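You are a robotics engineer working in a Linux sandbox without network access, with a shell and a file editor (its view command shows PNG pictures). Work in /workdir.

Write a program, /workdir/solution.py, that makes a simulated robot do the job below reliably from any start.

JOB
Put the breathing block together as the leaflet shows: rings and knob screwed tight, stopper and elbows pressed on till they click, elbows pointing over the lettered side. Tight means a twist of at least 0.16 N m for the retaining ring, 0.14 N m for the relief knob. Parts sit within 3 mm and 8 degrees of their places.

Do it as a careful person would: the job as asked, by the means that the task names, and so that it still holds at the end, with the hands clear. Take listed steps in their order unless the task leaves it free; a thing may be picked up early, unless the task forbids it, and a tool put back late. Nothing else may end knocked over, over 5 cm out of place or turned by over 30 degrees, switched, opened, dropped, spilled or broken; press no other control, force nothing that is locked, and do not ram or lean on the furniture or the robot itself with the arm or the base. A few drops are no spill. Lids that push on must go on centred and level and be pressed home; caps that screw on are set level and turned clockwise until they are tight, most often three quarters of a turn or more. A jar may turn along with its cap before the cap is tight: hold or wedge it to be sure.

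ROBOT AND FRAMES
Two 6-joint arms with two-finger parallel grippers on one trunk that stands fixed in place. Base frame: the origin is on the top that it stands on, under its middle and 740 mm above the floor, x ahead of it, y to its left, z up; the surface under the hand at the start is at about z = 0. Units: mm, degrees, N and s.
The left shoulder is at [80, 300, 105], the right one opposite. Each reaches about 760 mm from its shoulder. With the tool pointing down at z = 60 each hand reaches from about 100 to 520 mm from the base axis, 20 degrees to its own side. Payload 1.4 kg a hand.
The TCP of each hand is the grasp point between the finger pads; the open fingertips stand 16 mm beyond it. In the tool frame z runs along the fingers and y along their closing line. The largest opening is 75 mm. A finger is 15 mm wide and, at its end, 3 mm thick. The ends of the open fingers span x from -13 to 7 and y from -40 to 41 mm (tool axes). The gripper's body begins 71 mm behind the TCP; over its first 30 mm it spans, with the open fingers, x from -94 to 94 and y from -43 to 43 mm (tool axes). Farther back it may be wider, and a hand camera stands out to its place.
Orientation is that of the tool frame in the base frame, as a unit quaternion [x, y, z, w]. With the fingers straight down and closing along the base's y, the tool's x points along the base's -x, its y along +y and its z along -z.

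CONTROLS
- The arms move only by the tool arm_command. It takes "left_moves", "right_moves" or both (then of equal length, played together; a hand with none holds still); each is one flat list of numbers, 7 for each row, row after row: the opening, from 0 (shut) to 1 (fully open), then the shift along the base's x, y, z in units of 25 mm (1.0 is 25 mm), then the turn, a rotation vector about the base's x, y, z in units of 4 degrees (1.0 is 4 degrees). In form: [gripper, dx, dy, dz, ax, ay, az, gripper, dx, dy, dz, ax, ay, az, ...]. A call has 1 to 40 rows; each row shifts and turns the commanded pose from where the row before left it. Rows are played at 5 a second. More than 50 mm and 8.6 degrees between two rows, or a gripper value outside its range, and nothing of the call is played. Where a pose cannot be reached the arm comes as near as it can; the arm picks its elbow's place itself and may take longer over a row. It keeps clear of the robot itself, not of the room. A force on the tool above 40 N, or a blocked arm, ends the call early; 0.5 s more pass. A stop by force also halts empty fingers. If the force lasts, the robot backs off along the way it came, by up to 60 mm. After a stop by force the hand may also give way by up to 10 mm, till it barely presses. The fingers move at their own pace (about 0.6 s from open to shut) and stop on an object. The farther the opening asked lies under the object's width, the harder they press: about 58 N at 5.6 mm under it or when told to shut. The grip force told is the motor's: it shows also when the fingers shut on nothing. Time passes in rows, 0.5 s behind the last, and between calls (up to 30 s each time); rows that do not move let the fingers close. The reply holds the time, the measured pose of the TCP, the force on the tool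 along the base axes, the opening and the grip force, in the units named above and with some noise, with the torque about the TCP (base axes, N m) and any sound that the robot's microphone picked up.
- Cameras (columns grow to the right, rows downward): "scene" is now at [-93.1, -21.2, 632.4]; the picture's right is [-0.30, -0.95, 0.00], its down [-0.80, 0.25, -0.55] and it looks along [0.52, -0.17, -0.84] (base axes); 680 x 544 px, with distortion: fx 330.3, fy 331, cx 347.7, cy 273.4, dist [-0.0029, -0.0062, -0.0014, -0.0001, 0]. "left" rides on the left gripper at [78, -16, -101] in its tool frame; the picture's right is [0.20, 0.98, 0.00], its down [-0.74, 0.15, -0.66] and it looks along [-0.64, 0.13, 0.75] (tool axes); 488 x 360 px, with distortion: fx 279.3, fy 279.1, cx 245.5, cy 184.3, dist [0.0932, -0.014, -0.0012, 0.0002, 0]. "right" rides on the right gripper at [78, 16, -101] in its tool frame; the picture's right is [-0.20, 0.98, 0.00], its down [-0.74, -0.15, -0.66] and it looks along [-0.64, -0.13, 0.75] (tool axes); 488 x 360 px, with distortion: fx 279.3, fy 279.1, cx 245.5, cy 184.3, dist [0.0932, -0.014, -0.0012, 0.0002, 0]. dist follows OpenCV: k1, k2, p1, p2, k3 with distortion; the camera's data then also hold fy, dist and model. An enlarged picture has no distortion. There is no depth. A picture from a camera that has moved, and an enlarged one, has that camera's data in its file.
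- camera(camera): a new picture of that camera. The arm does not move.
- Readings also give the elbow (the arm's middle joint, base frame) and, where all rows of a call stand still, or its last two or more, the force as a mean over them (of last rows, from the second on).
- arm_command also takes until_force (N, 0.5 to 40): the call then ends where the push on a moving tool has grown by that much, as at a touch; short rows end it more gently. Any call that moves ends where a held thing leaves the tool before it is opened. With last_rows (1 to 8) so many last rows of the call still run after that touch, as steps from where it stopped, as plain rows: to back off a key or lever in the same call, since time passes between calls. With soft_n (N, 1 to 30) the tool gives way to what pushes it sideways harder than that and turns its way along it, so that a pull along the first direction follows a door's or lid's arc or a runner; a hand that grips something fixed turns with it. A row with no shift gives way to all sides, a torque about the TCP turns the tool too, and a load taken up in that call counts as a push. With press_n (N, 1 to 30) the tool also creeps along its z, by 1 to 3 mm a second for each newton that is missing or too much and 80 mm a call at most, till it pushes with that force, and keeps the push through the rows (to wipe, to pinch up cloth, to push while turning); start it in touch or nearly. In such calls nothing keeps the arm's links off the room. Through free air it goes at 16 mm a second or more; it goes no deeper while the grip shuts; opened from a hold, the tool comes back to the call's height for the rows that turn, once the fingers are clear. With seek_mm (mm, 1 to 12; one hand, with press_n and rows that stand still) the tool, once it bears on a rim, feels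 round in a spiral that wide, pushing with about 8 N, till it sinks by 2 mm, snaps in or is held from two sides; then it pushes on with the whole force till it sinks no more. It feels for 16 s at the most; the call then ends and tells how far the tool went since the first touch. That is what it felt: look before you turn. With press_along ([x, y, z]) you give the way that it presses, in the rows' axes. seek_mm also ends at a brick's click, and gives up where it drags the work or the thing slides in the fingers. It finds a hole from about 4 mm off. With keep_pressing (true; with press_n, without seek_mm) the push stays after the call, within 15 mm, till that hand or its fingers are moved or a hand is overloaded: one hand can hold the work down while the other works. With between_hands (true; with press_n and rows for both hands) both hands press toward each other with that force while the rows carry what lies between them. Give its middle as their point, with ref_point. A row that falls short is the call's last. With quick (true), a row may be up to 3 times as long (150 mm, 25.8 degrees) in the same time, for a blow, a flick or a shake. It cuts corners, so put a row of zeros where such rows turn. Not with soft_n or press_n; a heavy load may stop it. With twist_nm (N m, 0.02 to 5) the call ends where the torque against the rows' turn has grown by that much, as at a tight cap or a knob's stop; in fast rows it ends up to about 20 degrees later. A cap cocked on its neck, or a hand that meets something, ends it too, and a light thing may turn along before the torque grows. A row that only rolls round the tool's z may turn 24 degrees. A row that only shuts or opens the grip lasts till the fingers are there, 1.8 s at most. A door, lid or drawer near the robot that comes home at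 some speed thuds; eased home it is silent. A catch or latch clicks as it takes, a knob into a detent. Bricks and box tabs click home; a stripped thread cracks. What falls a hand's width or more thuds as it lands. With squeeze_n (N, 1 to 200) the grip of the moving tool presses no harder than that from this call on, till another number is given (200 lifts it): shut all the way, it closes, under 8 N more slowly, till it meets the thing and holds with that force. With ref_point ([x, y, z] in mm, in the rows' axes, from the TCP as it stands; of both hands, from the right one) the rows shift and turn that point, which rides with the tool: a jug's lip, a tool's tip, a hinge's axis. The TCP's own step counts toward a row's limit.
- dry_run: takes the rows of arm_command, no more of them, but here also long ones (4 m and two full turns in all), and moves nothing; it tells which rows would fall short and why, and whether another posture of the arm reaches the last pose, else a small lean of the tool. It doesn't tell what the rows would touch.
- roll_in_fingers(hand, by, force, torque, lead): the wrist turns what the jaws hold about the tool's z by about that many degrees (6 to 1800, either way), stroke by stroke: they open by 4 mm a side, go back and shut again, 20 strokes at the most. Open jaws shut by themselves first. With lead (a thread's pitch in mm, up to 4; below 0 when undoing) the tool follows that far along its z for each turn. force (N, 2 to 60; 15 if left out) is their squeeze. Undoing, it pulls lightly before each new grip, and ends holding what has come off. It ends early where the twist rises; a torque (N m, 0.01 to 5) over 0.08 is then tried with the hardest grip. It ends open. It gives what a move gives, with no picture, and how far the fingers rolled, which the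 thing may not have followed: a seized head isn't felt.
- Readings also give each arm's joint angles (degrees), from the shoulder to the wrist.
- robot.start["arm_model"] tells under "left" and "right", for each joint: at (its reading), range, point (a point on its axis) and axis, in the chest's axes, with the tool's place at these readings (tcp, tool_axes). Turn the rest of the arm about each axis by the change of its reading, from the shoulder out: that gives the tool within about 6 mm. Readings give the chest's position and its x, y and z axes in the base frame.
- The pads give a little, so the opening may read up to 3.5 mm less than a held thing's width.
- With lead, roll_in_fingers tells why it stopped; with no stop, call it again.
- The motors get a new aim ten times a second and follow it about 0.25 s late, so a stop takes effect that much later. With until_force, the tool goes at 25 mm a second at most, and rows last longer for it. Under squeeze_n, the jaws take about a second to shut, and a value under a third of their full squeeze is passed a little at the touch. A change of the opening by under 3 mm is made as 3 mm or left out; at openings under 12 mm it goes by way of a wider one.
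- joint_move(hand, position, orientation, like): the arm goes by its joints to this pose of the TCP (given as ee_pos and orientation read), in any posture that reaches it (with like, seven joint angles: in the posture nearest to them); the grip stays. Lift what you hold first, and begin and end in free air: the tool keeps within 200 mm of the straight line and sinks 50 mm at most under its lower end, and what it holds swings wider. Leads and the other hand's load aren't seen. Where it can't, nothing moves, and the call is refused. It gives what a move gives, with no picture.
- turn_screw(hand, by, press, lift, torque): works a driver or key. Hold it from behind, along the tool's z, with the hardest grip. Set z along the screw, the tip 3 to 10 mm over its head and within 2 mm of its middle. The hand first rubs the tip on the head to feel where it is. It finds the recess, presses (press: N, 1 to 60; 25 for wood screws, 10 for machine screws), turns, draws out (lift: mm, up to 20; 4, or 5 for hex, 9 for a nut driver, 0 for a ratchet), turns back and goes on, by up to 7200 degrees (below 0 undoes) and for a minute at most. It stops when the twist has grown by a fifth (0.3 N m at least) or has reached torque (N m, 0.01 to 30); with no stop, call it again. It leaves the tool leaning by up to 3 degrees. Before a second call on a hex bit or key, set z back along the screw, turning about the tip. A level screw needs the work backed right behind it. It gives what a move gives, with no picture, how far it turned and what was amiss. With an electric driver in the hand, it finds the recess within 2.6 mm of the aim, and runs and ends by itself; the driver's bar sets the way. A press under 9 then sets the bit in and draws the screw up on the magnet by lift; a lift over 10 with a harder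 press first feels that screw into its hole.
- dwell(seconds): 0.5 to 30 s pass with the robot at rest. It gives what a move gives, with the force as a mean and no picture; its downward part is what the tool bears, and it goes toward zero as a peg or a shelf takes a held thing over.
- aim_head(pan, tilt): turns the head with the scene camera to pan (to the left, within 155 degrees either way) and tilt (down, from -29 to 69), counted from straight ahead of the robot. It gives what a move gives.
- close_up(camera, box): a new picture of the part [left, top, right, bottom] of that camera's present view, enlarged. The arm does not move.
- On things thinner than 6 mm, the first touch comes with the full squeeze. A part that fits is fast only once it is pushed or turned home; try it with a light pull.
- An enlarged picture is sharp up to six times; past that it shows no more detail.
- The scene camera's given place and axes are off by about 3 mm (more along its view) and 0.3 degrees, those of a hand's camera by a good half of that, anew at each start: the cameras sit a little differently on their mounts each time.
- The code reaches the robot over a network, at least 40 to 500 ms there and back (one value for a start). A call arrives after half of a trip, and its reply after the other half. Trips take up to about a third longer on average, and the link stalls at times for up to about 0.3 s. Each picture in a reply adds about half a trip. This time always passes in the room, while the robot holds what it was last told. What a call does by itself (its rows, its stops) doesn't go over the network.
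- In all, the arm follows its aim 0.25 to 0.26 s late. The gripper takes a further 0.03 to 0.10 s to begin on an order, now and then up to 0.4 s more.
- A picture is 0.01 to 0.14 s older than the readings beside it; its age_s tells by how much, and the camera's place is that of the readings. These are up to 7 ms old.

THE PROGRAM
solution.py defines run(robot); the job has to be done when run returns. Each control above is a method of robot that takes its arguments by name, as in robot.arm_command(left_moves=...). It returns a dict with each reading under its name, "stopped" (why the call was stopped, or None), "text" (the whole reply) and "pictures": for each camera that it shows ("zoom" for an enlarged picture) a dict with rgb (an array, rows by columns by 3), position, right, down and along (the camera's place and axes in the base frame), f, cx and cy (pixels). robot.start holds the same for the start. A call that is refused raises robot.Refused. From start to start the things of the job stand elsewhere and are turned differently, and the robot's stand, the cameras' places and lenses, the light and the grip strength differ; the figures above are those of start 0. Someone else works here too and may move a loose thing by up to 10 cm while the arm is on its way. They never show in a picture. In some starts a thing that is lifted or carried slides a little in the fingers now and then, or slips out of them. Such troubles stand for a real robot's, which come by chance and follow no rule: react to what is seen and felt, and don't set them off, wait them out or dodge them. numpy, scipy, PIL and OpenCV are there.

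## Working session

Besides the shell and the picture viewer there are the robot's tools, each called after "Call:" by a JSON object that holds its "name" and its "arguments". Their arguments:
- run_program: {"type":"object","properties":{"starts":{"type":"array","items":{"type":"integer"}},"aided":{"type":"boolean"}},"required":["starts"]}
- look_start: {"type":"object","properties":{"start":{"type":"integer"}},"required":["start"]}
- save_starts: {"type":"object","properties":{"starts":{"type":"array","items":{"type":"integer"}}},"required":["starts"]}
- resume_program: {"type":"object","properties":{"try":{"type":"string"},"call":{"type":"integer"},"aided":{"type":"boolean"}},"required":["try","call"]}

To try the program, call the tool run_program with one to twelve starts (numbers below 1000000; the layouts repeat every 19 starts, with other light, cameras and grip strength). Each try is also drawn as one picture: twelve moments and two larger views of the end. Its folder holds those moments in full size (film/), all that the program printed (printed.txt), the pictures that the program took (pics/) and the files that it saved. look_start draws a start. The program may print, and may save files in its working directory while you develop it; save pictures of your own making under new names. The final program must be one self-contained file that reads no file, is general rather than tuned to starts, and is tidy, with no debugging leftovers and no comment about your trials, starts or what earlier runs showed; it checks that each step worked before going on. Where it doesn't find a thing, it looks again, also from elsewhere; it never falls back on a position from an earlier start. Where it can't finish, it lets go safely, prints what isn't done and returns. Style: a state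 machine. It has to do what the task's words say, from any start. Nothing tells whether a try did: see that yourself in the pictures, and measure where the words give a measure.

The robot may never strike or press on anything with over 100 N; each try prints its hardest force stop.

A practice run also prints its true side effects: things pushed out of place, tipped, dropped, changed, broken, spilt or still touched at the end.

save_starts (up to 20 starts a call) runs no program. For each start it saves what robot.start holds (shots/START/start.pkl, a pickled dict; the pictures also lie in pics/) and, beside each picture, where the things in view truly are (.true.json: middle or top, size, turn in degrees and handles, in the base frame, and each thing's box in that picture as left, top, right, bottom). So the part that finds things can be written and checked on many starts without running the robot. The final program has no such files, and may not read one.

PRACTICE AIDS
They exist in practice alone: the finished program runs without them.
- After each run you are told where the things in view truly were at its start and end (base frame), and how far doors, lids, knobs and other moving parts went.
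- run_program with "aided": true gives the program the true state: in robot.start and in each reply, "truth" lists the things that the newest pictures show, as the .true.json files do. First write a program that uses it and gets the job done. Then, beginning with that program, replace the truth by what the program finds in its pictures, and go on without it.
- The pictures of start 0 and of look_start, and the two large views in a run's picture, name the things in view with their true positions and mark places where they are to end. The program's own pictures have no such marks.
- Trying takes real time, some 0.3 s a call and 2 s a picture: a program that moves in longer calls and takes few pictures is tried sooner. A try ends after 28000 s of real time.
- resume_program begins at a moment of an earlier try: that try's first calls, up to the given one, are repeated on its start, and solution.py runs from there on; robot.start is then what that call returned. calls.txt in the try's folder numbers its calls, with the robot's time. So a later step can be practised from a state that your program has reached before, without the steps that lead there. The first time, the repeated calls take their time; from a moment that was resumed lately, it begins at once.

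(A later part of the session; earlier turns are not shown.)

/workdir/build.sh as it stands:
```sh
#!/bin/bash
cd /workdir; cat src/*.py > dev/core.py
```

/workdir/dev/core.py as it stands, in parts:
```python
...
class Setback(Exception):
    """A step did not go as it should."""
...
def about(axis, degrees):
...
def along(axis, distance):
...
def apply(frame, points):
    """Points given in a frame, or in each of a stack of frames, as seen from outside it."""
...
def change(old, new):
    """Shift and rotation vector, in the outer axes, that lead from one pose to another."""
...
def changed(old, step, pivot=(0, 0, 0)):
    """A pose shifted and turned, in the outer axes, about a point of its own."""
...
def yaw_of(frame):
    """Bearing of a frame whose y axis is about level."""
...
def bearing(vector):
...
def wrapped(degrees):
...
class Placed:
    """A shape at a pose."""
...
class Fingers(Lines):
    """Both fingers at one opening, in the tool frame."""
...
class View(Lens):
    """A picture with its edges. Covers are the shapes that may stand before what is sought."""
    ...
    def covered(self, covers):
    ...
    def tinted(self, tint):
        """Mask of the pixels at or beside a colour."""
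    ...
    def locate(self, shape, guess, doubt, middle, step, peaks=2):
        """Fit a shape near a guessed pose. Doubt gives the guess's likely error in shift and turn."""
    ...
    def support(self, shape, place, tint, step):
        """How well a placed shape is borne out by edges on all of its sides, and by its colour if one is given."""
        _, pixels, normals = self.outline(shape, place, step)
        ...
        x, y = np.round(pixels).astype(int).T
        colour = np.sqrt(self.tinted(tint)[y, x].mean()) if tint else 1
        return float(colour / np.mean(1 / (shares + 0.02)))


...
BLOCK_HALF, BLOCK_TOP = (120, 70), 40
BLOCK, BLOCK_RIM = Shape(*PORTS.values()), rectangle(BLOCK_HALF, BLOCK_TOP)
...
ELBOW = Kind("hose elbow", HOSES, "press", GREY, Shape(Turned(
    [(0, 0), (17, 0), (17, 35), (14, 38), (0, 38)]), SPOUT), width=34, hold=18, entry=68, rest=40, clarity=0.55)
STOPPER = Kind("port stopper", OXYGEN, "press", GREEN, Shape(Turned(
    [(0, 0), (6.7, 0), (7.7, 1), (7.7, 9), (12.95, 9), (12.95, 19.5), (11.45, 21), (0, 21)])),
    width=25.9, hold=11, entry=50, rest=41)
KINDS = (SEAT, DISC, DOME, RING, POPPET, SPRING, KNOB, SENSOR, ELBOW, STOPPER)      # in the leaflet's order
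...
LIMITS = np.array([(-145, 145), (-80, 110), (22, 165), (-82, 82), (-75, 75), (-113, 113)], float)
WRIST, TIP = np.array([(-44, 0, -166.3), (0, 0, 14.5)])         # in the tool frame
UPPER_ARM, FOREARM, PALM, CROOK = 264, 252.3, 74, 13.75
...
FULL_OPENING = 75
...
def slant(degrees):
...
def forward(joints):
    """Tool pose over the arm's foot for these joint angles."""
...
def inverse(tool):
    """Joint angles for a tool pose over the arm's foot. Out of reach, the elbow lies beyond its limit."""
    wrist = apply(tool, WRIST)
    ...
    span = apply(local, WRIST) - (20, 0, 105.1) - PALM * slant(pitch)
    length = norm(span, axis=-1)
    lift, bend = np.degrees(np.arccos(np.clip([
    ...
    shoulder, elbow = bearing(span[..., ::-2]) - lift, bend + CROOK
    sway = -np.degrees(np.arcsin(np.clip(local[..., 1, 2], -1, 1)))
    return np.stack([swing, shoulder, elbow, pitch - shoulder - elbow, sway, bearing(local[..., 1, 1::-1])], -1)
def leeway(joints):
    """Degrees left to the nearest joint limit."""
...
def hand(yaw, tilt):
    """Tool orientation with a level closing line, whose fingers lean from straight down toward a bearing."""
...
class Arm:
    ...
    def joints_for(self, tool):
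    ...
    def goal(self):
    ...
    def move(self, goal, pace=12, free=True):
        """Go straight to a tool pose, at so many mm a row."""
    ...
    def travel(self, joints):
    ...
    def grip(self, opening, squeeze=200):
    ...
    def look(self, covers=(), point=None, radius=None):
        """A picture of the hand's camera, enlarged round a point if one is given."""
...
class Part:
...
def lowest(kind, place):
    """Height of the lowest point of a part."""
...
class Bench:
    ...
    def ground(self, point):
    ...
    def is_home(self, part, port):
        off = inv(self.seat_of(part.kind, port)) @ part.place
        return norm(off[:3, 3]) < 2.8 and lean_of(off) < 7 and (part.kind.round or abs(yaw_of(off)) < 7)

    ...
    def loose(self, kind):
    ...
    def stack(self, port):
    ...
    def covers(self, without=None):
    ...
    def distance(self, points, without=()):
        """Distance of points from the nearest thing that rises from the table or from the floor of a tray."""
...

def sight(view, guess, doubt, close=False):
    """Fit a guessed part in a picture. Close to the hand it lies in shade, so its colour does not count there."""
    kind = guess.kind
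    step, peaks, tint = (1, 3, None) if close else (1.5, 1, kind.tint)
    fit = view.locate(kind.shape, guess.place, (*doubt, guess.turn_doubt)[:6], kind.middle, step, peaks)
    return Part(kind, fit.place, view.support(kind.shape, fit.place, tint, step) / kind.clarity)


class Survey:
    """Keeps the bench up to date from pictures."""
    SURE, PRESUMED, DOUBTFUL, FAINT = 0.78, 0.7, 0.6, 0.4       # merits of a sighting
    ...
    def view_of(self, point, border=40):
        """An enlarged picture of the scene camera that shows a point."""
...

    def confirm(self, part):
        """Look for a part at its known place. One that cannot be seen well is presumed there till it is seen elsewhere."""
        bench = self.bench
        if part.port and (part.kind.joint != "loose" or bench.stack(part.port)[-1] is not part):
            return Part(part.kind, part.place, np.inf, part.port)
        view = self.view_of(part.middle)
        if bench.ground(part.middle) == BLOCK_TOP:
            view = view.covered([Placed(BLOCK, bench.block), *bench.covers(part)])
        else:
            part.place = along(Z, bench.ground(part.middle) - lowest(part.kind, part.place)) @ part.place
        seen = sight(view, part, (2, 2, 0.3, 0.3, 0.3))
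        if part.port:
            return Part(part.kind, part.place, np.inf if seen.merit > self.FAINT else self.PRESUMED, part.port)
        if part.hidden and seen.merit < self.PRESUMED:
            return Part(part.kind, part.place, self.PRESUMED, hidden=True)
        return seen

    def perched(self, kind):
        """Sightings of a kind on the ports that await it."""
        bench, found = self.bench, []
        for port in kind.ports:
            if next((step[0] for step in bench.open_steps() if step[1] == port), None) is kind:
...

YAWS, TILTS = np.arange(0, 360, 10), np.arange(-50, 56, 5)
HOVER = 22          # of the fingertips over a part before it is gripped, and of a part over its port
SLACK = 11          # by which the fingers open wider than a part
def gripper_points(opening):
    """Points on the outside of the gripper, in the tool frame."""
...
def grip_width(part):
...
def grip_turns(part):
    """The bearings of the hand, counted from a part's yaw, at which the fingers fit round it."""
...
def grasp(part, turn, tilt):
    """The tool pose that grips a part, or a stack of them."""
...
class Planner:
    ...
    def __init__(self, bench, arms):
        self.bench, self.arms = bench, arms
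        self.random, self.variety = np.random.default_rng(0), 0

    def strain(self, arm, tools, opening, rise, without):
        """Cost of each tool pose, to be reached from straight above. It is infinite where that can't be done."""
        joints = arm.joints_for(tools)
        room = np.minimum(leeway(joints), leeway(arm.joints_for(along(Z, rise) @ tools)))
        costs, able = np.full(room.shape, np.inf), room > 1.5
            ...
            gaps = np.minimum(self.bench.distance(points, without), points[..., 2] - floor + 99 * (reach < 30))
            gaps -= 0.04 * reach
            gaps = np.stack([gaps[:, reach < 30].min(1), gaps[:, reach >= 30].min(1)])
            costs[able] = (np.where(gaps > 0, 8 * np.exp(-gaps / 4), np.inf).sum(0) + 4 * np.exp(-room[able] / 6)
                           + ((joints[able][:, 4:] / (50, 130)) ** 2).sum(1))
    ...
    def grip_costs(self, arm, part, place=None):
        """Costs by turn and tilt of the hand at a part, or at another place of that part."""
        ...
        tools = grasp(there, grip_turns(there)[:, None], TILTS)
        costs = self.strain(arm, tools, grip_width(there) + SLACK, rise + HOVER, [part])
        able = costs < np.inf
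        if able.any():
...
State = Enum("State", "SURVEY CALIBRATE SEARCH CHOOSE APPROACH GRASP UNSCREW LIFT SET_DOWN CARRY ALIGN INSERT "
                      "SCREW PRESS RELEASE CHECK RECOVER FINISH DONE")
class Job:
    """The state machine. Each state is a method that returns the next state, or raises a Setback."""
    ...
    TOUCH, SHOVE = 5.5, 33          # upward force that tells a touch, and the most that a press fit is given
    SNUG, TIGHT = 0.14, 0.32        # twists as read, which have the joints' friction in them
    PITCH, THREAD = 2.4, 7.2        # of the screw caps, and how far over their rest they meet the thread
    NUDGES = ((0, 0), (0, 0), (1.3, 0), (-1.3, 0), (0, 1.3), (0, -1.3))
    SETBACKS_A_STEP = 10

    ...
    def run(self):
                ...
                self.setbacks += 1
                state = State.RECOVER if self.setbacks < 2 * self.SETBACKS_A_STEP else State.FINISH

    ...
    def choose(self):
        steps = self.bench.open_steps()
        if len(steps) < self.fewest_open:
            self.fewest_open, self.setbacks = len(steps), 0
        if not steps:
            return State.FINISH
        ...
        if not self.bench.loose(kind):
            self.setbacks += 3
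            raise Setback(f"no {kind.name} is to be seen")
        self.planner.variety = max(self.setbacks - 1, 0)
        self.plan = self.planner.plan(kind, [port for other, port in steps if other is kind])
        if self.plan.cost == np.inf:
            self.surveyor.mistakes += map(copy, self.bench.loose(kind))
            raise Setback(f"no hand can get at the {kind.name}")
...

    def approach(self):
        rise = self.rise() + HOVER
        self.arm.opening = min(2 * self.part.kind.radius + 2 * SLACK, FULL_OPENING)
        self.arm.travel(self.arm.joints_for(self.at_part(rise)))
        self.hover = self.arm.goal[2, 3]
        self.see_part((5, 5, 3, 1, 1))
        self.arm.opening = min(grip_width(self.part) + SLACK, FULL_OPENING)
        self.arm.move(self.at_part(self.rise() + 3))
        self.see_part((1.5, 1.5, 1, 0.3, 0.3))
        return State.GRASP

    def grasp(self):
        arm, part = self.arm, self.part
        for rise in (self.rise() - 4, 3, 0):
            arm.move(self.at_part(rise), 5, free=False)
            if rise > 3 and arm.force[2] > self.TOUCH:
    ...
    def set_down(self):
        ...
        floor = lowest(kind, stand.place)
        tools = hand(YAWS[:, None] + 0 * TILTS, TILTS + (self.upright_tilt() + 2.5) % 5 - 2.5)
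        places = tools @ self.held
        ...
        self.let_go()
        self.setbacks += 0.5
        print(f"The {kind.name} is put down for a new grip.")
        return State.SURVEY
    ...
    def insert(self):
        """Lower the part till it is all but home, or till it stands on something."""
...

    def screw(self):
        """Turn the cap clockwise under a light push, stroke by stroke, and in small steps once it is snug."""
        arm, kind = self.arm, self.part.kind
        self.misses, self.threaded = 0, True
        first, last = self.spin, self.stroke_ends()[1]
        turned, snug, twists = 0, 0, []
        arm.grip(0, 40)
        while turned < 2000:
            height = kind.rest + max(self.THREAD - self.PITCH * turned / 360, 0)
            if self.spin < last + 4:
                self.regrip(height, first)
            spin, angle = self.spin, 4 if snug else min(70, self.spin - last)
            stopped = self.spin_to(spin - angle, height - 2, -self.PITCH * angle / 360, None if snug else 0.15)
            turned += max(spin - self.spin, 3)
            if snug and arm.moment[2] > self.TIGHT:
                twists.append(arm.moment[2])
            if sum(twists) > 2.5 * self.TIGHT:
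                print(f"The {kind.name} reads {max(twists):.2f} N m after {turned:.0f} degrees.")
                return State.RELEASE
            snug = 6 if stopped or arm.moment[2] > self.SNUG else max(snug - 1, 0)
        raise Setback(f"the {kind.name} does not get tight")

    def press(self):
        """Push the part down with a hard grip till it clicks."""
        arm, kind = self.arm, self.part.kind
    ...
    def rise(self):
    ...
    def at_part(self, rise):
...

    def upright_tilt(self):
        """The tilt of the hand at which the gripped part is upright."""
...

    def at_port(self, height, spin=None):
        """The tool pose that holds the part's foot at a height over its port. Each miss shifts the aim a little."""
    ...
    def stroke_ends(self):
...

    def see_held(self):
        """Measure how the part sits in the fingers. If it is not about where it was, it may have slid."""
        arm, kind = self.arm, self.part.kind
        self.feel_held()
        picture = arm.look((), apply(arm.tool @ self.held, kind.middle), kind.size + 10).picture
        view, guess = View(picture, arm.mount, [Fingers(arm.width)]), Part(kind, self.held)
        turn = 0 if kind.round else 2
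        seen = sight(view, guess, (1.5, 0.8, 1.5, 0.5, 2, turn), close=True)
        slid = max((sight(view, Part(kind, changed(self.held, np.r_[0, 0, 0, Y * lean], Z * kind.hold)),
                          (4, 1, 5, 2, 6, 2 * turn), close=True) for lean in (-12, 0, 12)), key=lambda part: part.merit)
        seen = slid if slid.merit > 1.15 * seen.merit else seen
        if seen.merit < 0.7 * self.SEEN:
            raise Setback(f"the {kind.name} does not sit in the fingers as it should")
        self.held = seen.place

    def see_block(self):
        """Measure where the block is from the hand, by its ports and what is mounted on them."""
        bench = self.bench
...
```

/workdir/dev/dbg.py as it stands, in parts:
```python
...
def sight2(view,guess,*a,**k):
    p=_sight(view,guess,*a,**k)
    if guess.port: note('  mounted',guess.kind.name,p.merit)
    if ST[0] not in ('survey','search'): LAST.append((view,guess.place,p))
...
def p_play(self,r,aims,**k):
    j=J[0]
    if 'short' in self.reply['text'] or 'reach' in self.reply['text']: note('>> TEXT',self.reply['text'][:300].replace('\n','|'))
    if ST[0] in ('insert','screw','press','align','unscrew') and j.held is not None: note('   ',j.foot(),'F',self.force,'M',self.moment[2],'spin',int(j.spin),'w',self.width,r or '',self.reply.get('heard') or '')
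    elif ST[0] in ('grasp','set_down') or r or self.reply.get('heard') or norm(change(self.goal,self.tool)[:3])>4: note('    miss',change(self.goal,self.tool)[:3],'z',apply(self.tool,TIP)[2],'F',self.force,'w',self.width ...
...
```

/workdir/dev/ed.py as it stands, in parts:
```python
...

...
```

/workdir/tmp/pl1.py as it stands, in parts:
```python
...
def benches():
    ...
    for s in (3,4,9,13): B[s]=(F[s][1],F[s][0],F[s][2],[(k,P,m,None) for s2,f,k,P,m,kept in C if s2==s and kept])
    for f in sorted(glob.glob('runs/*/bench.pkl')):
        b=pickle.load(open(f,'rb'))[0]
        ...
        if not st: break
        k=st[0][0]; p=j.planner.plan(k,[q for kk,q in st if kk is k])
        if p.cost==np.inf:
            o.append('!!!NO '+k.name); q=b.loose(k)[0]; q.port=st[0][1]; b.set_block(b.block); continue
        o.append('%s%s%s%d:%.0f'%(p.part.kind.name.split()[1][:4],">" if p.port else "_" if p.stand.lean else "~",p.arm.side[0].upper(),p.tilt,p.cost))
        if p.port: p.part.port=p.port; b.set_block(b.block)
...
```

```bash
cd /workdir && cat > tmp/e21.py <<'EOF'
import sys; sys.path.insert(0,'dev')
from ed import sub, between
between('g','def sight(','class Survey','''def sight(view, guess, doubt, close=False):
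    """Fit a guessed part in a picture. Close to the hand it is shaded and partly hidden, so less is asked there."""
    kind = guess.kind
    step, peaks = (1, 3) if close else (1.5, 1)
    fit = view.locate(kind.shape, guess.place, (*doubt, guess.turn_doubt)[:6], kind.middle, step, peaks)
    score = fit.score if close else view.support(kind.shape, fit.place, kind.tint, step)
    return Part(kind, fit.place, score / kind.clarity)


''')
sub('c','''edges on all of its sides, and by its colour if one is given."""''','''edges on all of its sides, and by its colour."""''')
sub('c','''        colour = np.sqrt(self.tinted(tint)[y, x].mean()) if tint else 1
        return float(colour / np.mean(1 / (shares + 0.02)))''','''        return float(np.sqrt(self.tinted(tint)[y, x].mean()) / np.mean(1 / (shares + 0.02)))''')
# screwing
sub('i','SNUG, TIGHT = 0.14, 0.32 ','SNUG, TIGHT = 0.14, 0.35 ')
between('i','    def screw(self):','    def press(self):','''    def screw(self):
        """Turn the cap clockwise under a light push: fast along its thread, slowly near the end, in small steps once snug."""
        arm, kind = self.arm, self.part.kind
        self.misses, self.threaded = 0, True
        first, last = self.spin, self.stroke_ends()[1]
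        turned, snug, twists = 0, 0, []
        arm.grip(0, 40)
        while turned < 2000:
            left = 360 * self.THREAD / self.PITCH - turned
            height = kind.rest + self.PITCH * max(left, 0) / 360
            if self.spin < last + 4:
                self.regrip(height, first)
            spin, angle = self.spin, 3 if snug else min(np.clip(left - 50, 10, 70), self.spin - last)
            stopped = self.spin_to(spin - angle, height - 2, -self.PITCH * angle / 360, 0.15 if angle > 10 else None)
            turned += max(spin - self.spin, 3)
            if snug and arm.moment[2] > self.TIGHT:
                twists.append(arm.moment[2])
            if sum(twists) > 2 * self.TIGHT:
                print(f"The {kind.name} reads {max(twists):.2f} N m after {turned:.0f} degrees.")
                return State.RELEASE
            snug = 8 if stopped or arm.moment[2] > self.SNUG else max(snug - 1, 0)
        raise Setback(f"the {kind.name} does not get tight")

''')
between('i','    def see_held(self):','    def see_block(self):','''    def see_held(self):
        """Measure how the part sits in the fingers. If it is not about where it was, it may have slid."""
        arm, kind = self.arm, self.part.kind
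        self.feel_held()
        picture = arm.look((), apply(arm.tool @ self.held, kind.middle), kind.size + 10).picture
        tool = about(Y, -bearing(self.held[2::-2, 2]))      # a pose of the tool in which the part is upright
        view, place = View(picture, tool @ arm.mount, [Placed(Fingers(arm.width), tool)]), tool @ self.held
        turn = 0 if kind.round else 2
        seen = sight(view, Part(kind, place), (1.5, 0.8, 1.5, 0.5, 2, turn), close=True)
        slid = max((sight(view, Part(kind, changed(place, np.r_[0, 0, 0, Y * lean], Z * kind.hold)),
                          (4, 1, 5, 2, 6, 2 * turn), close=True) for lean in (-12, 0, 12)), key=lambda part: part.merit)
        seen = slid if slid.merit > 1.15 * seen.merit else seen
        if seen.merit < 0.9 * self.SEEN:
            raise Setback(f"the {kind.name} does not sit in the fingers as it should")
        self.held = inv(tool) @ seen.place

''')
between('i','    def upright_tilt(self):','    def at_port(','')
sub('i','hand(YAWS[:, None] + 0 * TILTS, TILTS + (self.upright_tilt() + 2.5) % 5 - 2.5)','hand(YAWS[:, None], TILTS)')
sub('h','np.arange(-50, 56, 5)','np.arange(-50, 61, 2.5)')
sub('h','gaps -= 0.04 * reach','gaps -= 0.025 * reach')
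sub('e','''Out of reach, the elbow lies beyond its limit."""''','''Out of reach, the elbow stays at its limit."""''')
between('e','    length = norm(span, axis=-1)','    sway = -np','''    cosine = ((span ** 2).sum(-1) - UPPER_ARM ** 2 - FOREARM ** 2) / (2 * UPPER_ARM * FOREARM)
    elbow = np.clip(np.degrees(np.arccos(np.clip(cosine, -1, 1))) + CROOK, *LIMITS[2])
    shoulder = bearing(span[..., ::-2]) - bearing((UPPER_ARM * Z + FOREARM * slant(elbow - CROOK))[..., ::-2])
''')
EOF
python3 tmp/e21.py && ./build.sh && python3 - <<'EOF'
import sys,pickle; sys.path.insert(0,'/workdir/dev')
from core import *
s=pickle.load(open('/workdir/shots/0/start.pkl','rb')); print(s['arm_model']['right'])
r=np.random.default_rng(0); J=r.uniform(LIMITS[:,0]*.5+[0,0,30,0,0,0],LIMITS[:,1]*.7,(1000,6)); J=J[(forward(J)@np.r_[WRIST,1])[:,0]>100]
print(np.sort(abs(inverse(forward(J))-J).max(1))[[0,-50,-1]])
EOF
```

```text
{'at': [-54.65, 2.37, 0.0, 100.97, 77.25, 90.5, -54.12], 'range': [[-148.0, 173.0], [-88.0, 118.0], [0.0, 0.0], [2.0, 175.0], [-88.0, 88.0], [2.0, 178.0], [-118.0, 118.0]], 'point': [[60.0, -300.0, -40.9], [71.6, -316.3, 0.0], [71.6, -316.3, 0.0], [77.9, -325.2, 263.8], [223.8, -531.0, 265.6], [246.2, -562.6, 191.2], [222.9, -530.2, 156.3]], 'axis': [[0.0, 0.0, 1.0], [0.8157, 0.5785, 0.0], [0.0, 0.0, 0.0], [0.8157, 0.5785, 0.0], [0.8157, 0.5785, 0.0], [-0.5785, 0.8156, 0.0105], [-0.0132, 0.0035, -0.9999]], 'slides': [False, False, False, False, False, False, False], 'tcp': [177.2, -529.4, 25.9], 'tool_axes': [[-0.9999, 0.0093, 0.0132], [0.0093, 1.0, 0.0034], [-0.0132, 0.0035, -0.9999]]}
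[3.55271368e-15 9.23705556e-14 2.70006240e-13]
```

```bash
cd /workdir && cat > tmp/e22.py <<'EOF'
import sys; sys.path.insert(0,'dev')
from ed import sub, between
sub('h','''    def strain(self, arm, tools, opening, rise, without):
        """Cost of each tool pose, to be reached from straight above. It is infinite where that can't be done."""
        joints = arm.joints_for(tools)
        room = np.minimum(leeway(joints), leeway(arm.joints_for(along(Z, rise) @ tools)))''','''    def strain(self, arm, tools, opening, rise, without, back=0):
        """Cost of each tool pose, to be reached from so far above and back. It is infinite where that can't be done."""
        joints = arm.joints_for(tools)
        room = np.minimum(leeway(joints), leeway(arm.joints_for(along(Z, rise) @ tools @ along(Z, -back))))''')
sub('h','''rise + HOVER, [part])
        able = costs''','''rise + HOVER, [part], 0.4 * (rise + HOVER))
        able = costs''')
sub('/workdir/dev/dbg.py','''    if 'short' in self.reply['text'] or 'reach' in self.reply['text']: note('>> TEXT',self.reply['text'][:300].replace('\\n','|'))''',
'''    for l in self.reply['text'].split('\\n'):
        if 'short' in l or 'reach' in l: note('>> TEXT',l[:300])''')
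EOF
python3 tmp/e22.py && ./build.sh && time python3 tmp/pl1.py
```

```text
0 3s seat>R10:1 seat>R15:1 disc>R15:1 disc>R22:5 dome>R12:1 dome>R12:1 ring>R7:3 ring>R10:4 popp>R27:4 spri>R20:3 knob>R-10:8 sens>R15:2 sens>R17:2 elbo>R17:4 elbo>R25:6 stop>R20:3
2 7s seat>R10:1 seat>R20:2 disc>R10:1 disc>L20:7 dome>R12:1 dome>L20:2 ring>R7:3 ring>L25:7 popp>L15:1 spri>L15:1 knob>R10:4 sens>L17:1 sens>R12:2 elbo~L12:7 elbo>R12:1 elbo~R20:9 elbo>R15:2 stop>R12:1
3 5s seat>R12:1 seat>R17:1 disc>R20:5 disc>R42:12 dome>R12:1 dome>R20:2 ring>R12:4 ring>R27:8 popp>R20:2 spri>R15:1 knob>R27:6 sens>R20:2 sens>L20:3 elbo>R20:6 elbo~R37:9 elbo>L27:3 !!!NO port stopper
4 6s seat>L10:1 seat>R12:1 disc>R12:1 disc>L12:2 dome>R12:1 dome>L12:1 ring>R5:3 ring>L5:3 popp>L15:1 spri>L17:1 knob>R22:7 sens>R10:1 sens~L45:13 sens>L12:1 elbo>L12:1 elbo>R12:2 stop>R10:3
9 4s seat>R10:1 seat>R17:1 disc>R12:1 disc>L15:1 dome>R12:1 dome>L17:1 ring>R5:4 ring>L15:6 popp>L15:1 spri>L15:1 knob>R7:3 sens>R10:1 sens>L12:1 elbo>L15:2 elbo>R10:3 stop>R10:2
10 9s seat>R12:1 seat>L15:1 disc>R10:0 disc>L17:1 dome>R12:1 dome>R17:1 ring>R7:3 ring>L15:6 popp>R25:2 spri>L37:6 knob>R7:3 sens>L12:1 sens>R10:4 elbo~R7:8 elbo>R10:1 elbo~L20:10 elbo>L12:3 stop_R2:32 stop~R-40:17 stop>R10:1
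13 8s seat>L12:1 seat>R10:1 disc>R12:1 disc>L15:2 dome>R12:1 dome>L12:1 ring>R2:3 ring>L7:4 popp_L22:35 popp~L-42:15 popp>L10:0 spri>L12:1 knob>R7:5 sens>L10:1 sens~R42:15 sens>R12:1 elbo>L7:3 elbo~R7:8 elbo>R15:2 stop>R15:1
15 3s seat>R10:1 seat>R10:1 disc>R10:0 disc>R10:1 dome>R10:1 dome>R12:1 ring>R5:3 ring>R7:3 popp>R17:3 spri>R20:4 knob>R-10:5 sens>R10:1 sens>R10:1 elbo>R15:4 elbo>R17:5 stop>R10:1
real	0m49.986s
user	1m15.253s
sys	0m3.360s
```

```bash
cd /workdir && cat > tmp/far.py <<'EOF'
import sys; sys.path.insert(0,'tmp')
from pl1 import *
np.set_printoptions(precision=1,suppress=True,linewidth=200)
B=benches(); j=Job(R); b=j.bench; b.block,b.trays,b.leaflet,ps=B[3]; b.parts=[Part(KINDS[k],P,m,port) for k,P,m,port in ps]
p=b.loose(STOPPER)[0]; print(p.middle, [ (t[:3,3],yaw_of(t)) for t in b.trays], b.leaflet[:3,3], yaw_of(b.leaflet), b.block[:3,3])
b.parts=[p]
arm=j.arms[1]
for turn in YAWS:
  for tilt in TILTS:
    T=grasp(p,turn,tilt); J=arm.joints_for(T)
    if leeway(J)>0 and abs(wrapped(turn+yaw_of(p.place)+10))<16:
        J2=arm.joints_for(along(Z,32)@T@along(Z,-13))
        shell=gripper_points(grip_width(p)+SLACK); pts=apply(T,shell); reach=norm(shell[:, ::2] - TIP[::2], axis=1)
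        d=b.distance(pts,[p]); f=pts[:,2]-8+99*(reach<30)
        print(turn,tilt,J,leeway(J2).round(1),(d-.025*reach).min().round(1),shell[(d-.025*reach).argmin()],(f-.025*reach).min().round(1),shell[(f-.025*reach).argmin()])
EOF
python3 tmp/far.py; for s in 3 22 41; do python3 - <<EOF
import json,glob
for f in glob.glob('/workdir/shots/$s/pics/*scene*.true.json'):
    d=json.load(open(f)); d=d if isinstance(d,list) else d.get('things',d)
    print([x for x in d if 'stopper' in str(x)])
EOF
done; ls shots
```

```text
[ 738.5 -422.6   18.6] [(array([210.3, 108. ,   0. ]), np.float64(123.53731040824732)), (array([ 602.2, -386.7,    0. ]), np.float64(124.85241762560787))] [536.4 -37.6   1.6] -54.10221220599692 [ 408.8 -128.4    0. ]
0 52.5 [-12.3  68.   33.4  26.7  -9.7  -7.6] 10.8 4.8 [  7.2 -21.4  12.6] -2.5 [ 94.  10. -84.]
0 55.0 [-12.4  63.9  43.2  18.6 -10.2  -7.2] 21.6 4.8 [  7.2 -21.4  12.6] -8.1 [ 94.  10. -84.]
0 57.5 [-12.6  61.1  50.3  11.7 -10.6  -6.8] 29.3 4.8 [  7.2 -21.4  12.6] -13.7 [ 94.  10. -84.]
0 60.0 [-12.7  59.1  56.    5.4 -11.   -6.4] 35.4 4.8 [  7.2 -21.4  12.6] -19.3 [ 94.  10. -84.]
340 52.5 [-8.3 67.9 33.7 26.5  9.3  7.2] 11.2 9.5 [ 0.  18.4 14.5] -2.5 [ 94.  10. -84.]
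340 55.0 [-8.1 63.8 43.4 18.4  9.7  6.9] 21.9 9.8 [ 0.  18.4 14.5] -8.1 [ 94.  10. -84.]
340 57.5 [-8.  61.  50.5 11.5 10.1  6.5] 29.5 10.0 [ 7.2 21.4 12.6] -13.7 [ 94.  10. -84.]
340 60.0 [-7.9 59.1 56.2  5.3 10.5  6.1] 35.6 9.9 [ 7.2 21.4 12.6] -19.3 [ 94.  10. -84.]
350 52.5 [-10.3  66.4  36.8  24.4  -0.2  -0.2] 14.6 7.4 [  7.2 -21.4  12.6] -2.5 [ 94.  10. -84.]
350 55.0 [-10.3  62.7  45.7  16.6  -0.2  -0.2] 24.3 7.3 [  7.2 -21.4  12.6] -8.1 [ 94.  10. -84.]
350 57.5 [-10.3  60.1  52.4  10.   -0.2  -0.2] 31.5 7.2 [  7.2 -21.4  12.6] -13.7 [ 94.  10. -84.]
350 60.0 [-10.3  58.2  57.9   3.8  -0.3  -0.1] 37.4 7.0 [  7.2 -21.4  12.6] -19.3 [ 94.  10. -84.]
[]
0
1
10
11
12
13
14
15
16
17
18
2
3
4
5
6
7
8
9
```

```bash
cd /workdir && ls shots/3 shots/3/pics; python3 - <<'EOF'
import json,glob
for f in glob.glob('/workdir/shots/3/**/*.true.json',recursive=True):
    d=json.load(open(f)); print(f); print(str(d)[:300])
    for x in (d if isinstance(d,list) else d.get('things',[])):
        print(x.get('name'),x.get('middle') or x.get('top'))
EOF
ls runs | tail -30
```

```text
shots/3:
pics
start.pkl

shots/3/pics:
000_left.json
000_left.png
000_left.true.json
000_right.json
000_right.png
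000_right.true.json
000_scene.json
000_scene.png
000_scene.true.json
/workdir/shots/3/pics/000_scene.true.json
{'time_s': 0.0, 'things': [{'name': 'breathing block', 'centre': [404.0, -125.0, 31.0], 'size': [240.0, 140.0, 62.0], 'yaw': -153.0, 'tilt': 0, 'foot_top_z': [0.0, 62.0], 'box': [314, 184, 428, 289]}, {'name': 'valve seat', 'centre': [191.0, 2.0, 29.0], 'size': [37.0, 37.0, 41.0], 'yaw': -57.0, 'til
breathing block None
valve seat None
valve disc None
valve dome None
flow sensor None
valve seat None
valve disc None
valve dome None
flow sensor None
relief poppet None
relief spring None
retaining ring None
hose elbow None
retaining ring None
hose elbow None
relief knob None
/workdir/shots/3/pics/000_right.true.json
{'time_s': 0.0, 'things': [{'name': 'breathing block', 'centre': [404.0, -125.0, 31.0], 'size': [240.0, 140.0, 62.0], 'yaw': -153.0, 'tilt': 0, 'foot_top_z': [0.0, 62.0]}, {'name': 'valve seat', 'centre': [191.0, 2.0, 29.0], 'size': [37.0, 37.0, 41.0], 'yaw': -57.0, 'tilt': 0, 'foot_top_z': [8.0, 49
breathing block None
valve seat None
valve disc None
valve dome None
flow sensor None
valve seat None
valve disc None
valve dome None
flow sensor None
relief poppet None
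relief spring None
retaining ring None
hose elbow None
retaining ring None
hose elbow None
relief knob None
/workdir/shots/3/pics/000_left.true.json
{'time_s': 0.0, 'things': [{'name': 'breathing block', 'centre': [404.0, -125.0, 31.0], 'size': [240.0, 140.0, 62.0], 'yaw': -153.0, 'tilt': 0, 'foot_top_z': [0.0, 62.0]}, {'name': 'valve seat', 'centre': [191.0, 2.0, 29.0], 'size': [37.0, 37.0, 41.0], 'yaw': -57.0, 'tilt': 0, 'foot_top_z': [8.0, 49
breathing block None
valve seat None
valve disc None
valve dome None
flow sensor None
valve seat None
valve disc None
valve dome None
flow sensor None
relief poppet None
relief spring None
retaining ring None
hose elbow None
retaining ring None
hose elbow None
relief knob None
008_start4
008_start7
008_start9
009_start9
010_start2
010_start9
011_start9
012_start9
013_start9
014_start9
015_start12
016_start13
016_start15
016_start16
016_start2
017_start2
017_start9
018_start9
019_start0
019_start10
019_start13
019_start15
019_start3
019_start4
020_start19
020_start22
020_start23
020_start29
020_start32
020_start34
```

```bash
cd /workdir && ls runs/020_start22 runs/019_start3 runs/020_start22/film; python3 dev/summ.py 019_start3; python3 dev/summ.py 020_start22; grep -n "stopper" runs/019_start3/notes.txt runs/020_start22/notes.txt | head -20; python3 - <<'EOF'
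import json,glob
d=json.load(open('/workdir/shots/3/pics/000_scene.true.json'))
for x in d['things']: print(x['name'],x['centre'])
EOF
```

```text
runs/019_start3:
bench.pkl
calls.txt
film
film.png
notes.txt
ov
pics
printed.txt
solution.py

runs/020_start22:
bench.pkl
calls.txt
film
film.png
notes.txt
ov
pics
printed.txt
solution.py

runs/020_start22/film:
00_0s.png
01_27s.png
02_92s.png
03_149s.png
04_221s.png
05_319s.png
06_507s.png
07_703s.png
08_923s.png
09_1079s.png
10_1265s.png
11_1441s.png
019_start3 FINISH call 174 t 289.10 real 334 cpu 34 mb 307 
   seat>R10:1 seat>R15:1 disc>R20:4 [part 0.57 #24] disc>R40:13 <!140 GRASP: fingers are 24 mm apart, which does not fit valve disc> <!145 SET_DOWN: fingers are 24 mm apart, which does not fit valve disc> ! ! ! disc>L-50:inf <!159 CHOOSE: no hand can get at valve disc> disc>L-50:inf ! disc>L-50:inf ! disc>L-50:inf ! disc>L-50:inf ! disc>L-50:inf ! <!174 Not done: valve disc on INSP valve port.> ! ! ! ! ! ! ! ! ! ! ! !
020_start22 FINISH call 766 t 1437.20 real 2020 cpu 83 mb 452 
   seat>R10:1 seat>R15:1 disc>R20:5 disc~R45:13 disc>R10:1 [held 0.44 #42] [held 0.47 #43] [held 0.45 #45] dome>R15:1 dome>R20:2 ring>R10:4 (0.69,1094) [block 0.33 #80 d4] ring>R30:8 (1.22,1114) [block 0.26 #91 d4] popp>R20:2 [part 1.22 #93 d9] spri>R15:1 knob>R25:6 (0.49,1180) <!524 TEXT t: 1003.1|left_ee_pos: [-296.3, 598.6, 207.0]|left_orientation: [0.908, -0.329, -0.244, -0.087]|left_ft_force: [2.3, -2.3,> [block 0.40 #124 d4] sens>R20:2 [block 0.35 #129 d4] sens>L20:2 elbo>R20:4 [check 1.18 #158 d4] elbo~R40:9 elbo>L25:2 stop>L-50:inf <!703 CHOOSE: no hand can get at port stopper> stop>L-50:inf ! stop>L-50:inf ! stop>L-50:inf ! <!756 CHOOSE: no port stopper is to be seen> ! <!766 Not done: port stopper on oxygen port.>
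runs/019_start3/notes.txt:195:>> Not done: the port stopper on the oxygen port.
runs/020_start22/notes.txt:761:  PLAN port stopper left cost inf at [738.6 -422.6 18.6] turn 0 tilt -50 oxygen lean 0.00
runs/020_start22/notes.txt:762:>> CHOOSE: no hand can get at the port stopper
runs/020_start22/notes.txt:767:  PLAN port stopper left cost inf at [738.5 -422.6 18.6] turn 0 tilt -50 oxygen lean 0.00
runs/020_start22/notes.txt:768:>> CHOOSE: no hand can get at the port stopper
runs/020_start22/notes.txt:773:  PLAN port stopper left cost inf at [738.6 -422.6 18.6] turn 0 tilt -50 oxygen lean 0.00
runs/020_start22/notes.txt:774:>> CHOOSE: no hand can get at the port stopper
runs/020_start22/notes.txt:779:  PLAN port stopper left cost inf at [738.6 -422.6 18.6] turn 0 tilt -50 oxygen lean 0.00
runs/020_start22/notes.txt:780:>> CHOOSE: no hand can get at the port stopper
runs/020_start22/notes.txt:783:  block [408.8 -128.4] -152.81 2 True views 10 weak [] lack ['port stopper']
runs/020_start22/notes.txt:796:>> CHOOSE: no port stopper is to be seen
runs/020_start22/notes.txt:799:  block [408.8 -128.4] -152.80 2 True views 10 weak [] lack ['port stopper']
runs/020_start22/notes.txt:801:>> CHOOSE: no port stopper is to be seen
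runs/020_start22/notes.txt:805:>> Not done: the port stopper on the oxygen port.
breathing block [404.0, -125.0, 31.0]
valve seat [191.0, 2.0, 29.0]
valve disc [295.0, 167.0, 14.0]
valve dome [281.0, 28.0, 27.0]
flow sensor [212.0, 231.0, 22.0]
valve seat [488.0, -360.0, 29.0]
valve disc [683.0, -332.0, 14.0]
valve dome [551.0, -317.0, 27.0]
flow sensor [553.0, -437.0, 22.0]
relief poppet [233.0, 189.0, 24.0]
relief spring [266.0, 127.0, 23.0]
retaining ring [195.0, 102.0, 16.0]
hose elbow [146.0, 190.0, 27.0]
retaining ring [615.0, -377.0, 16.0]
hose elbow [634.0, -481.0, 27.0]
relief knob [609.0, -285.0, 24.0]
```

View /workdir/shots/3/pics/000_scene.png

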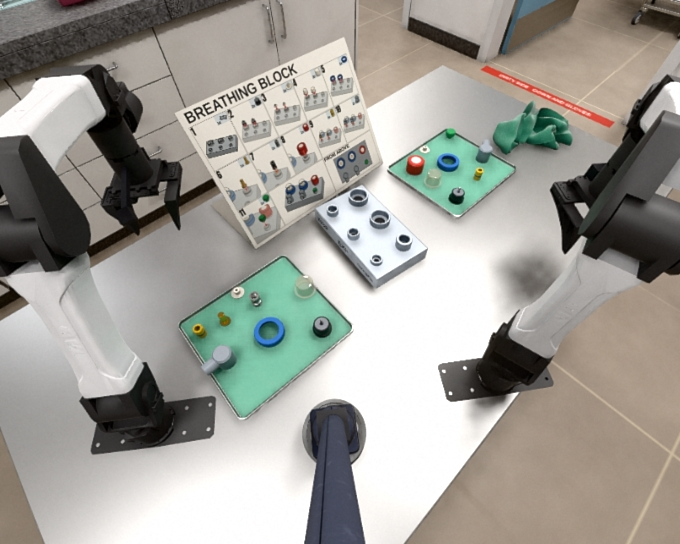

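```bash
cd /workdir && cat > tmp/e23.py <<'EOF'
import sys; sys.path.insert(0,'dev')
from ed import sub, between
sub('h','''        self.random, self.variety = np.random.default_rng(0), 0
''','''        self.random = np.random.default_rng(0)
        self.variety = 0        # random cost, so that a grip that has failed is not chosen over and over
        self.daring = 0         # by how much the hand may seem to overlap things
''')
sub('h','np.where(gaps > 0, 8','np.where(gaps > -self.daring, 8')
sub('i','''        self.plan = self.planner.plan(kind, [port for other, port in steps if other is kind])
        if self.plan.cost == np.inf:
''','''        for self.planner.daring in (0, 3, 6):
            self.plan = self.planner.plan(kind, [port for other, port in steps if other is kind])
            if self.plan.cost < np.inf:
                break
        else:
''')
between('i','    def approach(self):','    def grasp(self):','''    def approach(self):
        """Hover over the part, see just where it is, and suit the tilt of the hand to that."""
        arm, part, plan = self.arm, self.part, self.plan
        arm.opening = min(2 * part.kind.radius + 2 * SLACK, FULL_OPENING)
        arm.travel(arm.joints_for(self.at_part(self.rise() + HOVER)))
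        self.hover = arm.goal[2, 3]
        self.see_part((5, 5, 3, 1, 1))
        costs = self.planner.grip_costs(arm, part)[grip_turns(part) == plan.turn][0]
        plan.tilt = TILTS[np.argmin(np.minimum(costs, 20) + 1.5 * abs(TILTS - plan.tilt))]
        arm.opening = min(grip_width(part) + SLACK, FULL_OPENING)
        arm.move(self.at_part(self.rise() + 3))
        self.see_part((1.5, 1.5, 1, 0.3, 0.3))
        return State.GRASP

''')
sub('/workdir/tmp/pl1.py','''k=st[0][0]; p=j.planner.plan(k,[q for kk,q in st if kk is k])''','''k=st[0][0]
        for j.planner.daring in (0,3,6):
            p=j.planner.plan(k,[q for kk,q in st if kk is k])
            if p.cost<np.inf: break''')
EOF
python3 tmp/e23.py && ./build.sh && time python3 tmp/pl1.py 3; grep -n -B40 -A3 "#158" runs/020_start22/notes.txt | cut -c1-170
```

```text
3 5s seat>R12:1 seat>R17:1 disc>R20:5 disc>R42:12 dome>R12:1 dome>R20:2 ring>R12:4 ring>R27:8 popp>R20:2 spri>R15:1 knob>R27:6 sens>R20:2 sens>L20:3 elbo>R20:6 elbo~R37:9 elbo>L27:3 stop~R52:28 stop>R7:1
639-  block [408.7 -128.4] -152.78 2 True views 3 weak [] lack []
640-CHOOSE call 594 t 1109.30 real 1644 cpu 61 mb 308
641-  PLAN hose elbow right cost 4.44 at [153.3 178.9 27.2] turn -90 tilt 20 EXP lean 0.00
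642-APPROACH call 594 t 1109.30 real 1644 cpu 61 mb 308
643-  part 0.96 [6.6 6.5 4.6 1.6 0.3 5.1] #148
644-  part 0.94 [-0.7 -0.1 -0.1 0.1 -0.1 0.1] #149
645-GRASP call 599 t 1123.50 real 1655 cpu 61 mb 308
646-    miss [1.6 -1.0 -1.6] z 46.33 F [1.1 3.6 0.3] w 44.90  
647-    miss [1.5 -0.3 -1.4] z 32.86 F [1.6 3.4 1.0] w 44.90  
648-    miss [1.8 0.1 -0.7] z 30.53 F [0.4 3.3 1.4] w 44.90  
649-    miss [1.4 0.4 -1.6] z 29.65 F [-1.2 -3.5 -0.9] w 33.40  
650-LIFT call 603 t 1129.30 real 1659 cpu 61 mb 308
651-  held 1.24 0.51 1.24 1.25 [-0.7 -0.4 -1.3 -0.8 -0.1 -2.4] w 33.40 #150
652-CARRY call 605 t 1131.10 real 1662 cpu 61 mb 308
653-  block 0.37 [0.8 2.6 0.2 0.2 -0.3 0.1] foot [3.1 3.3 83.2] #151
654-  held 1.31 0.59 1.31 1.31 [-0.1 -0.0 0.3 -0.0 0.3 0.0] w 33.40 #152
655-ALIGN call 608 t 1139.20 real 1675 cpu 62 mb 308
656-    [-0.2 1.3 72.7] F [3.0 1.6 0.6] M 0.03 spin 0 w 33.40  
657-  held 1.25 1.14 1.25 1.25 [0.0 0.0 -0.0 0.0 0.0 0.0] w 33.40 #153
658-  block 0.37 [-1.1 -0.1 0.6 0.0 0.0 0.0] foot [-1.2 1.8 72.1] #154
659-    [-0.7 -0.4 70.7] F [3.4 1.5 0.7] M -0.02 spin 0 w 33.40  
660-  held 1.28 1.28 1.28 1.28 [-0.0 -0.0 0.0 -0.0 -0.0 -0.0] w 33.40 #155
661-  block 0.38 [0.8 -0.2 0.3 0.0 -0.0 -0.1] foot [-0.1 -1.0 70.4] #156
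662-INSERT call 614 t 1142.60 real 1682 cpu 62 mb 308
663-    [-0.1 -0.5 64.3] F [3.2 1.8 1.2] M 0.02 spin 0 w 33.40  
664-    [0.2 -0.4 57.7] F [3.5 1.2 1.5] M -0.02 spin 0 w 33.40  
665-    [0.2 0.0 51.5] F [-0.2 0.0 -0.5] M -0.05 spin 0 w 33.40  
666-    [-0.3 -0.2 46.4] F [0.4 1.3 0.4] M 0.00 spin 0 w 33.40  
667-PRESS call 618 t 1149.80 real 1691 cpu 63 mb 308
668-    [-0.1 -0.2 45.2] F [-0.9 -1.0 -0.3] M -0.04 spin 0 w 32.90  
669-    [-0.0 0.3 42.1] F [2.3 0.5 0.4] M -0.06 spin 0 w 32.90  
670-    [-0.2 0.2 40.4] F [2.1 1.5 5.9] M -0.05 spin 0 w 32.90  
671-    [-0.0 -0.0 39.9] F [2.3 1.2 9.8] M 0.01 spin 0 w 32.90  
672-    [-0.1 -0.5 39.1] F [2.0 -0.1 15.1] M 0.00 spin 0 w 32.90  
673-    [-0.4 -0.8 37.4] F [2.7 -0.2 17.8] M -0.02 spin 0 w 33.10  snap
674-    [-0.0 -0.8 40.0] F [-4.4 -1.7 -9.2] M -0.08 spin 0 w 32.90  
675-RELEASE call 625 t 1157.50 real 1715 cpu 63 mb 308
676-CHECK call 627 t 1161.80 real 1721 cpu 63 mb 308
677-  block 0.38 [0.4 0.7 -0.2 0.1 -0.2 -0.0] foot  #157
678->> The hose elbow is on the EXP port.
679:  check hose elbow 1.18 [0.0 0.4 0.3 0.3 0.2 4.0] #158
680-SURVEY call 629 t 1161.80 real 1722 cpu 63 mb 308
681-  mounted flow sensor 1.13
682-  block [408.8 -128.4] -152.80 2 True views 3 weak [] lack []
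real	0m6.592s
user	0m8.624s
sys	0m0.494s
```

```bash
cd /workdir && python3 - <<'EOF'
import sys; sys.path.insert(0,'dev')
from ed import sub
sub('i','np.minimum(costs, 20)','np.minimum(costs, 35)')
from core import *
import pickle,glob,json
for f in sorted(glob.glob('runs/*/bench.pkl')):
    s=int(f.split('start')[1].split('/')[0])%19
    T=json.load(open('shots/%d/pics/000_scene.true.json'%s))['things']; by=T[0]['yaw']
    B=pickle.load(open(f,'rb')); o={}
    for b in B[:12]:
        for k,P,m,port in b[3]:
            if KINDS[k] is ELBOW and not port:
                for i,t in enumerate(T):
                    if 'elbow' in t['name'] and norm(P[:2,3]-t['centre'][:2])<25: o.setdefault(i,[]).append(round(float(wrapped(yaw_of(P)-yaw_of(b[0])-t['yaw']+by)),1))
    print(f[5:16],[(np.mean(v).round(1),np.std(v).round(1)) for v in o.values()])
EOF
```

```text
017_start2/ [(np.float64(-1.2), np.float64(0.1)), (np.float64(0.7), np.float64(0.1))]
017_start9/ [(np.float64(1.2), np.float64(0.1)), (np.float64(-0.4), np.float64(0.0))]
019_start0/ [(np.float64(-0.2), np.float64(0.1)), (np.float64(0.9), np.float64(0.1))]
019_start10 [(np.float64(-0.8), np.float64(0.0)), (np.float64(0.0), np.float64(0.0))]
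019_start13 [(np.float64(0.2), np.float64(0.1)), (np.float64(-0.3), np.float64(0.7))]
019_start15 [(np.float64(1.2), np.float64(0.0)), (np.float64(0.9), np.float64(0.0))]
019_start3/ [(np.float64(-0.1), np.float64(0.0)), (np.float64(-0.9), np.float64(0.0))]
019_start4/ [(np.float64(0.4), np.float64(0.0)), (np.float64(0.4), np.float64(0.1))]
020_start19 [(np.float64(-0.9), np.float64(0.1)), (np.float64(0.9), np.float64(0.2))]
020_start22 [(np.float64(-0.2), np.float64(0.1)), (np.float64(-4.8), np.float64(1.2))]
020_start23 [(np.float64(0.5), np.float64(0.2)), (np.float64(0.2), np.float64(0.2))]
020_start29 [(np.float64(-0.6), np.float64(0.0)), (np.float64(0.2), np.float64(0.1))]
020_start32 [(np.float64(0.1), np.float64(0.1)), (np.float64(0.6), np.float64(0.1))]
020_start34 [(np.float64(1.3), np.float64(0.1)), (np.float64(0.9), np.float64(0.1))]
```

```bash
cd /workdir && cat > tmp/e24.py <<'EOF'
import sys; sys.path.insert(0,'dev')
from ed import sub, between
sub('f','abs(yaw_of(off)) < 7','abs(yaw_of(off)) < 6')
between('g','    def confirm(self, part):','    def perched(','''    def confirm(self, part):
        """Look for a part at its known place. One that cannot be seen well is presumed there till it is seen elsewhere."""
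        bench, kind = self.bench, part.kind
        fast = part.port and (kind.joint != "loose" or bench.stack(part.port)[-1] is not part)
        if fast and kind.round:
            return Part(kind, part.place, np.inf, part.port)
        view = self.view_of(part.middle)
        if bench.ground(part.middle) == BLOCK_TOP:
            view = view.covered([Placed(BLOCK, bench.block), *bench.covers(part)])
        else:
            part.place = along(Z, bench.ground(part.middle) - lowest(kind, part.place)) @ part.place
        seen = sight(view, part, (0.5, 0.5, 0.3, 0.3, 0.3) if fast else (2, 2, 0.3, 0.3, 0.3))
        if fast and seen.merit > self.SURE and not bench.is_home(seen, part.port):
            return seen
        if part.port:
            return Part(kind, part.place, np.inf if fast or seen.merit > self.FAINT else self.PRESUMED, part.port)
        if part.hidden and seen.merit < self.PRESUMED:
            return Part(kind, part.place, self.PRESUMED, hidden=True)
        return seen

''')
sub('i','''        if len(steps) < self.fewest_open:
            self.fewest_open, self.setbacks = len(steps), 0
''','''        self.setbacks = 0 if len(steps) < self.fewest_open else self.setbacks + 1
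        self.fewest_open = min(self.fewest_open, len(steps))
''')
sub('i','''        self.setbacks += 0.5
''','')
sub('i','SETBACKS_A_STEP = 10','SETBACKS_A_STEP = 20            # a failed attempt counts twice, a change of grip once')
sub('i','self.setbacks += 3','self.setbacks += 4')
sub('i','max(self.setbacks - 1, 0)','max(self.setbacks / 2 - 1, 0)')
sub('i','self.setbacks < 2 * self.SETBACKS_A_STEP','self.setbacks < 1.5 * self.SETBACKS_A_STEP')
sub('/workdir/dev/dbg.py',"note('  mounted',guess.kind.name,p.merit)","note('  mounted',guess.kind.name,p.merit,change(guess.place,p.place))")
EOF
python3 tmp/e24.py && ./build.sh && python3 -m pyflakes dev/core.py 2>&1 | head; grep -h mounted runs/020*/notes.txt | awk '{k=$2" "$3; v=$4; if(!(k in m)||v<m[k])m[k]=v; s[k]+=v; n[k]++} END{for(k in m)print k,m[k],s[k]/n[k]}'
```

```text
python3.13: No module named pyflakes
valve seat 0.75 0.896923
relief poppet 0.67 0.806667
valve dome 0.87 1.05167
valve disc 0.94 1.02346
flow sensor 1.06 1.11882
relief spring 0.96 1.11167
```

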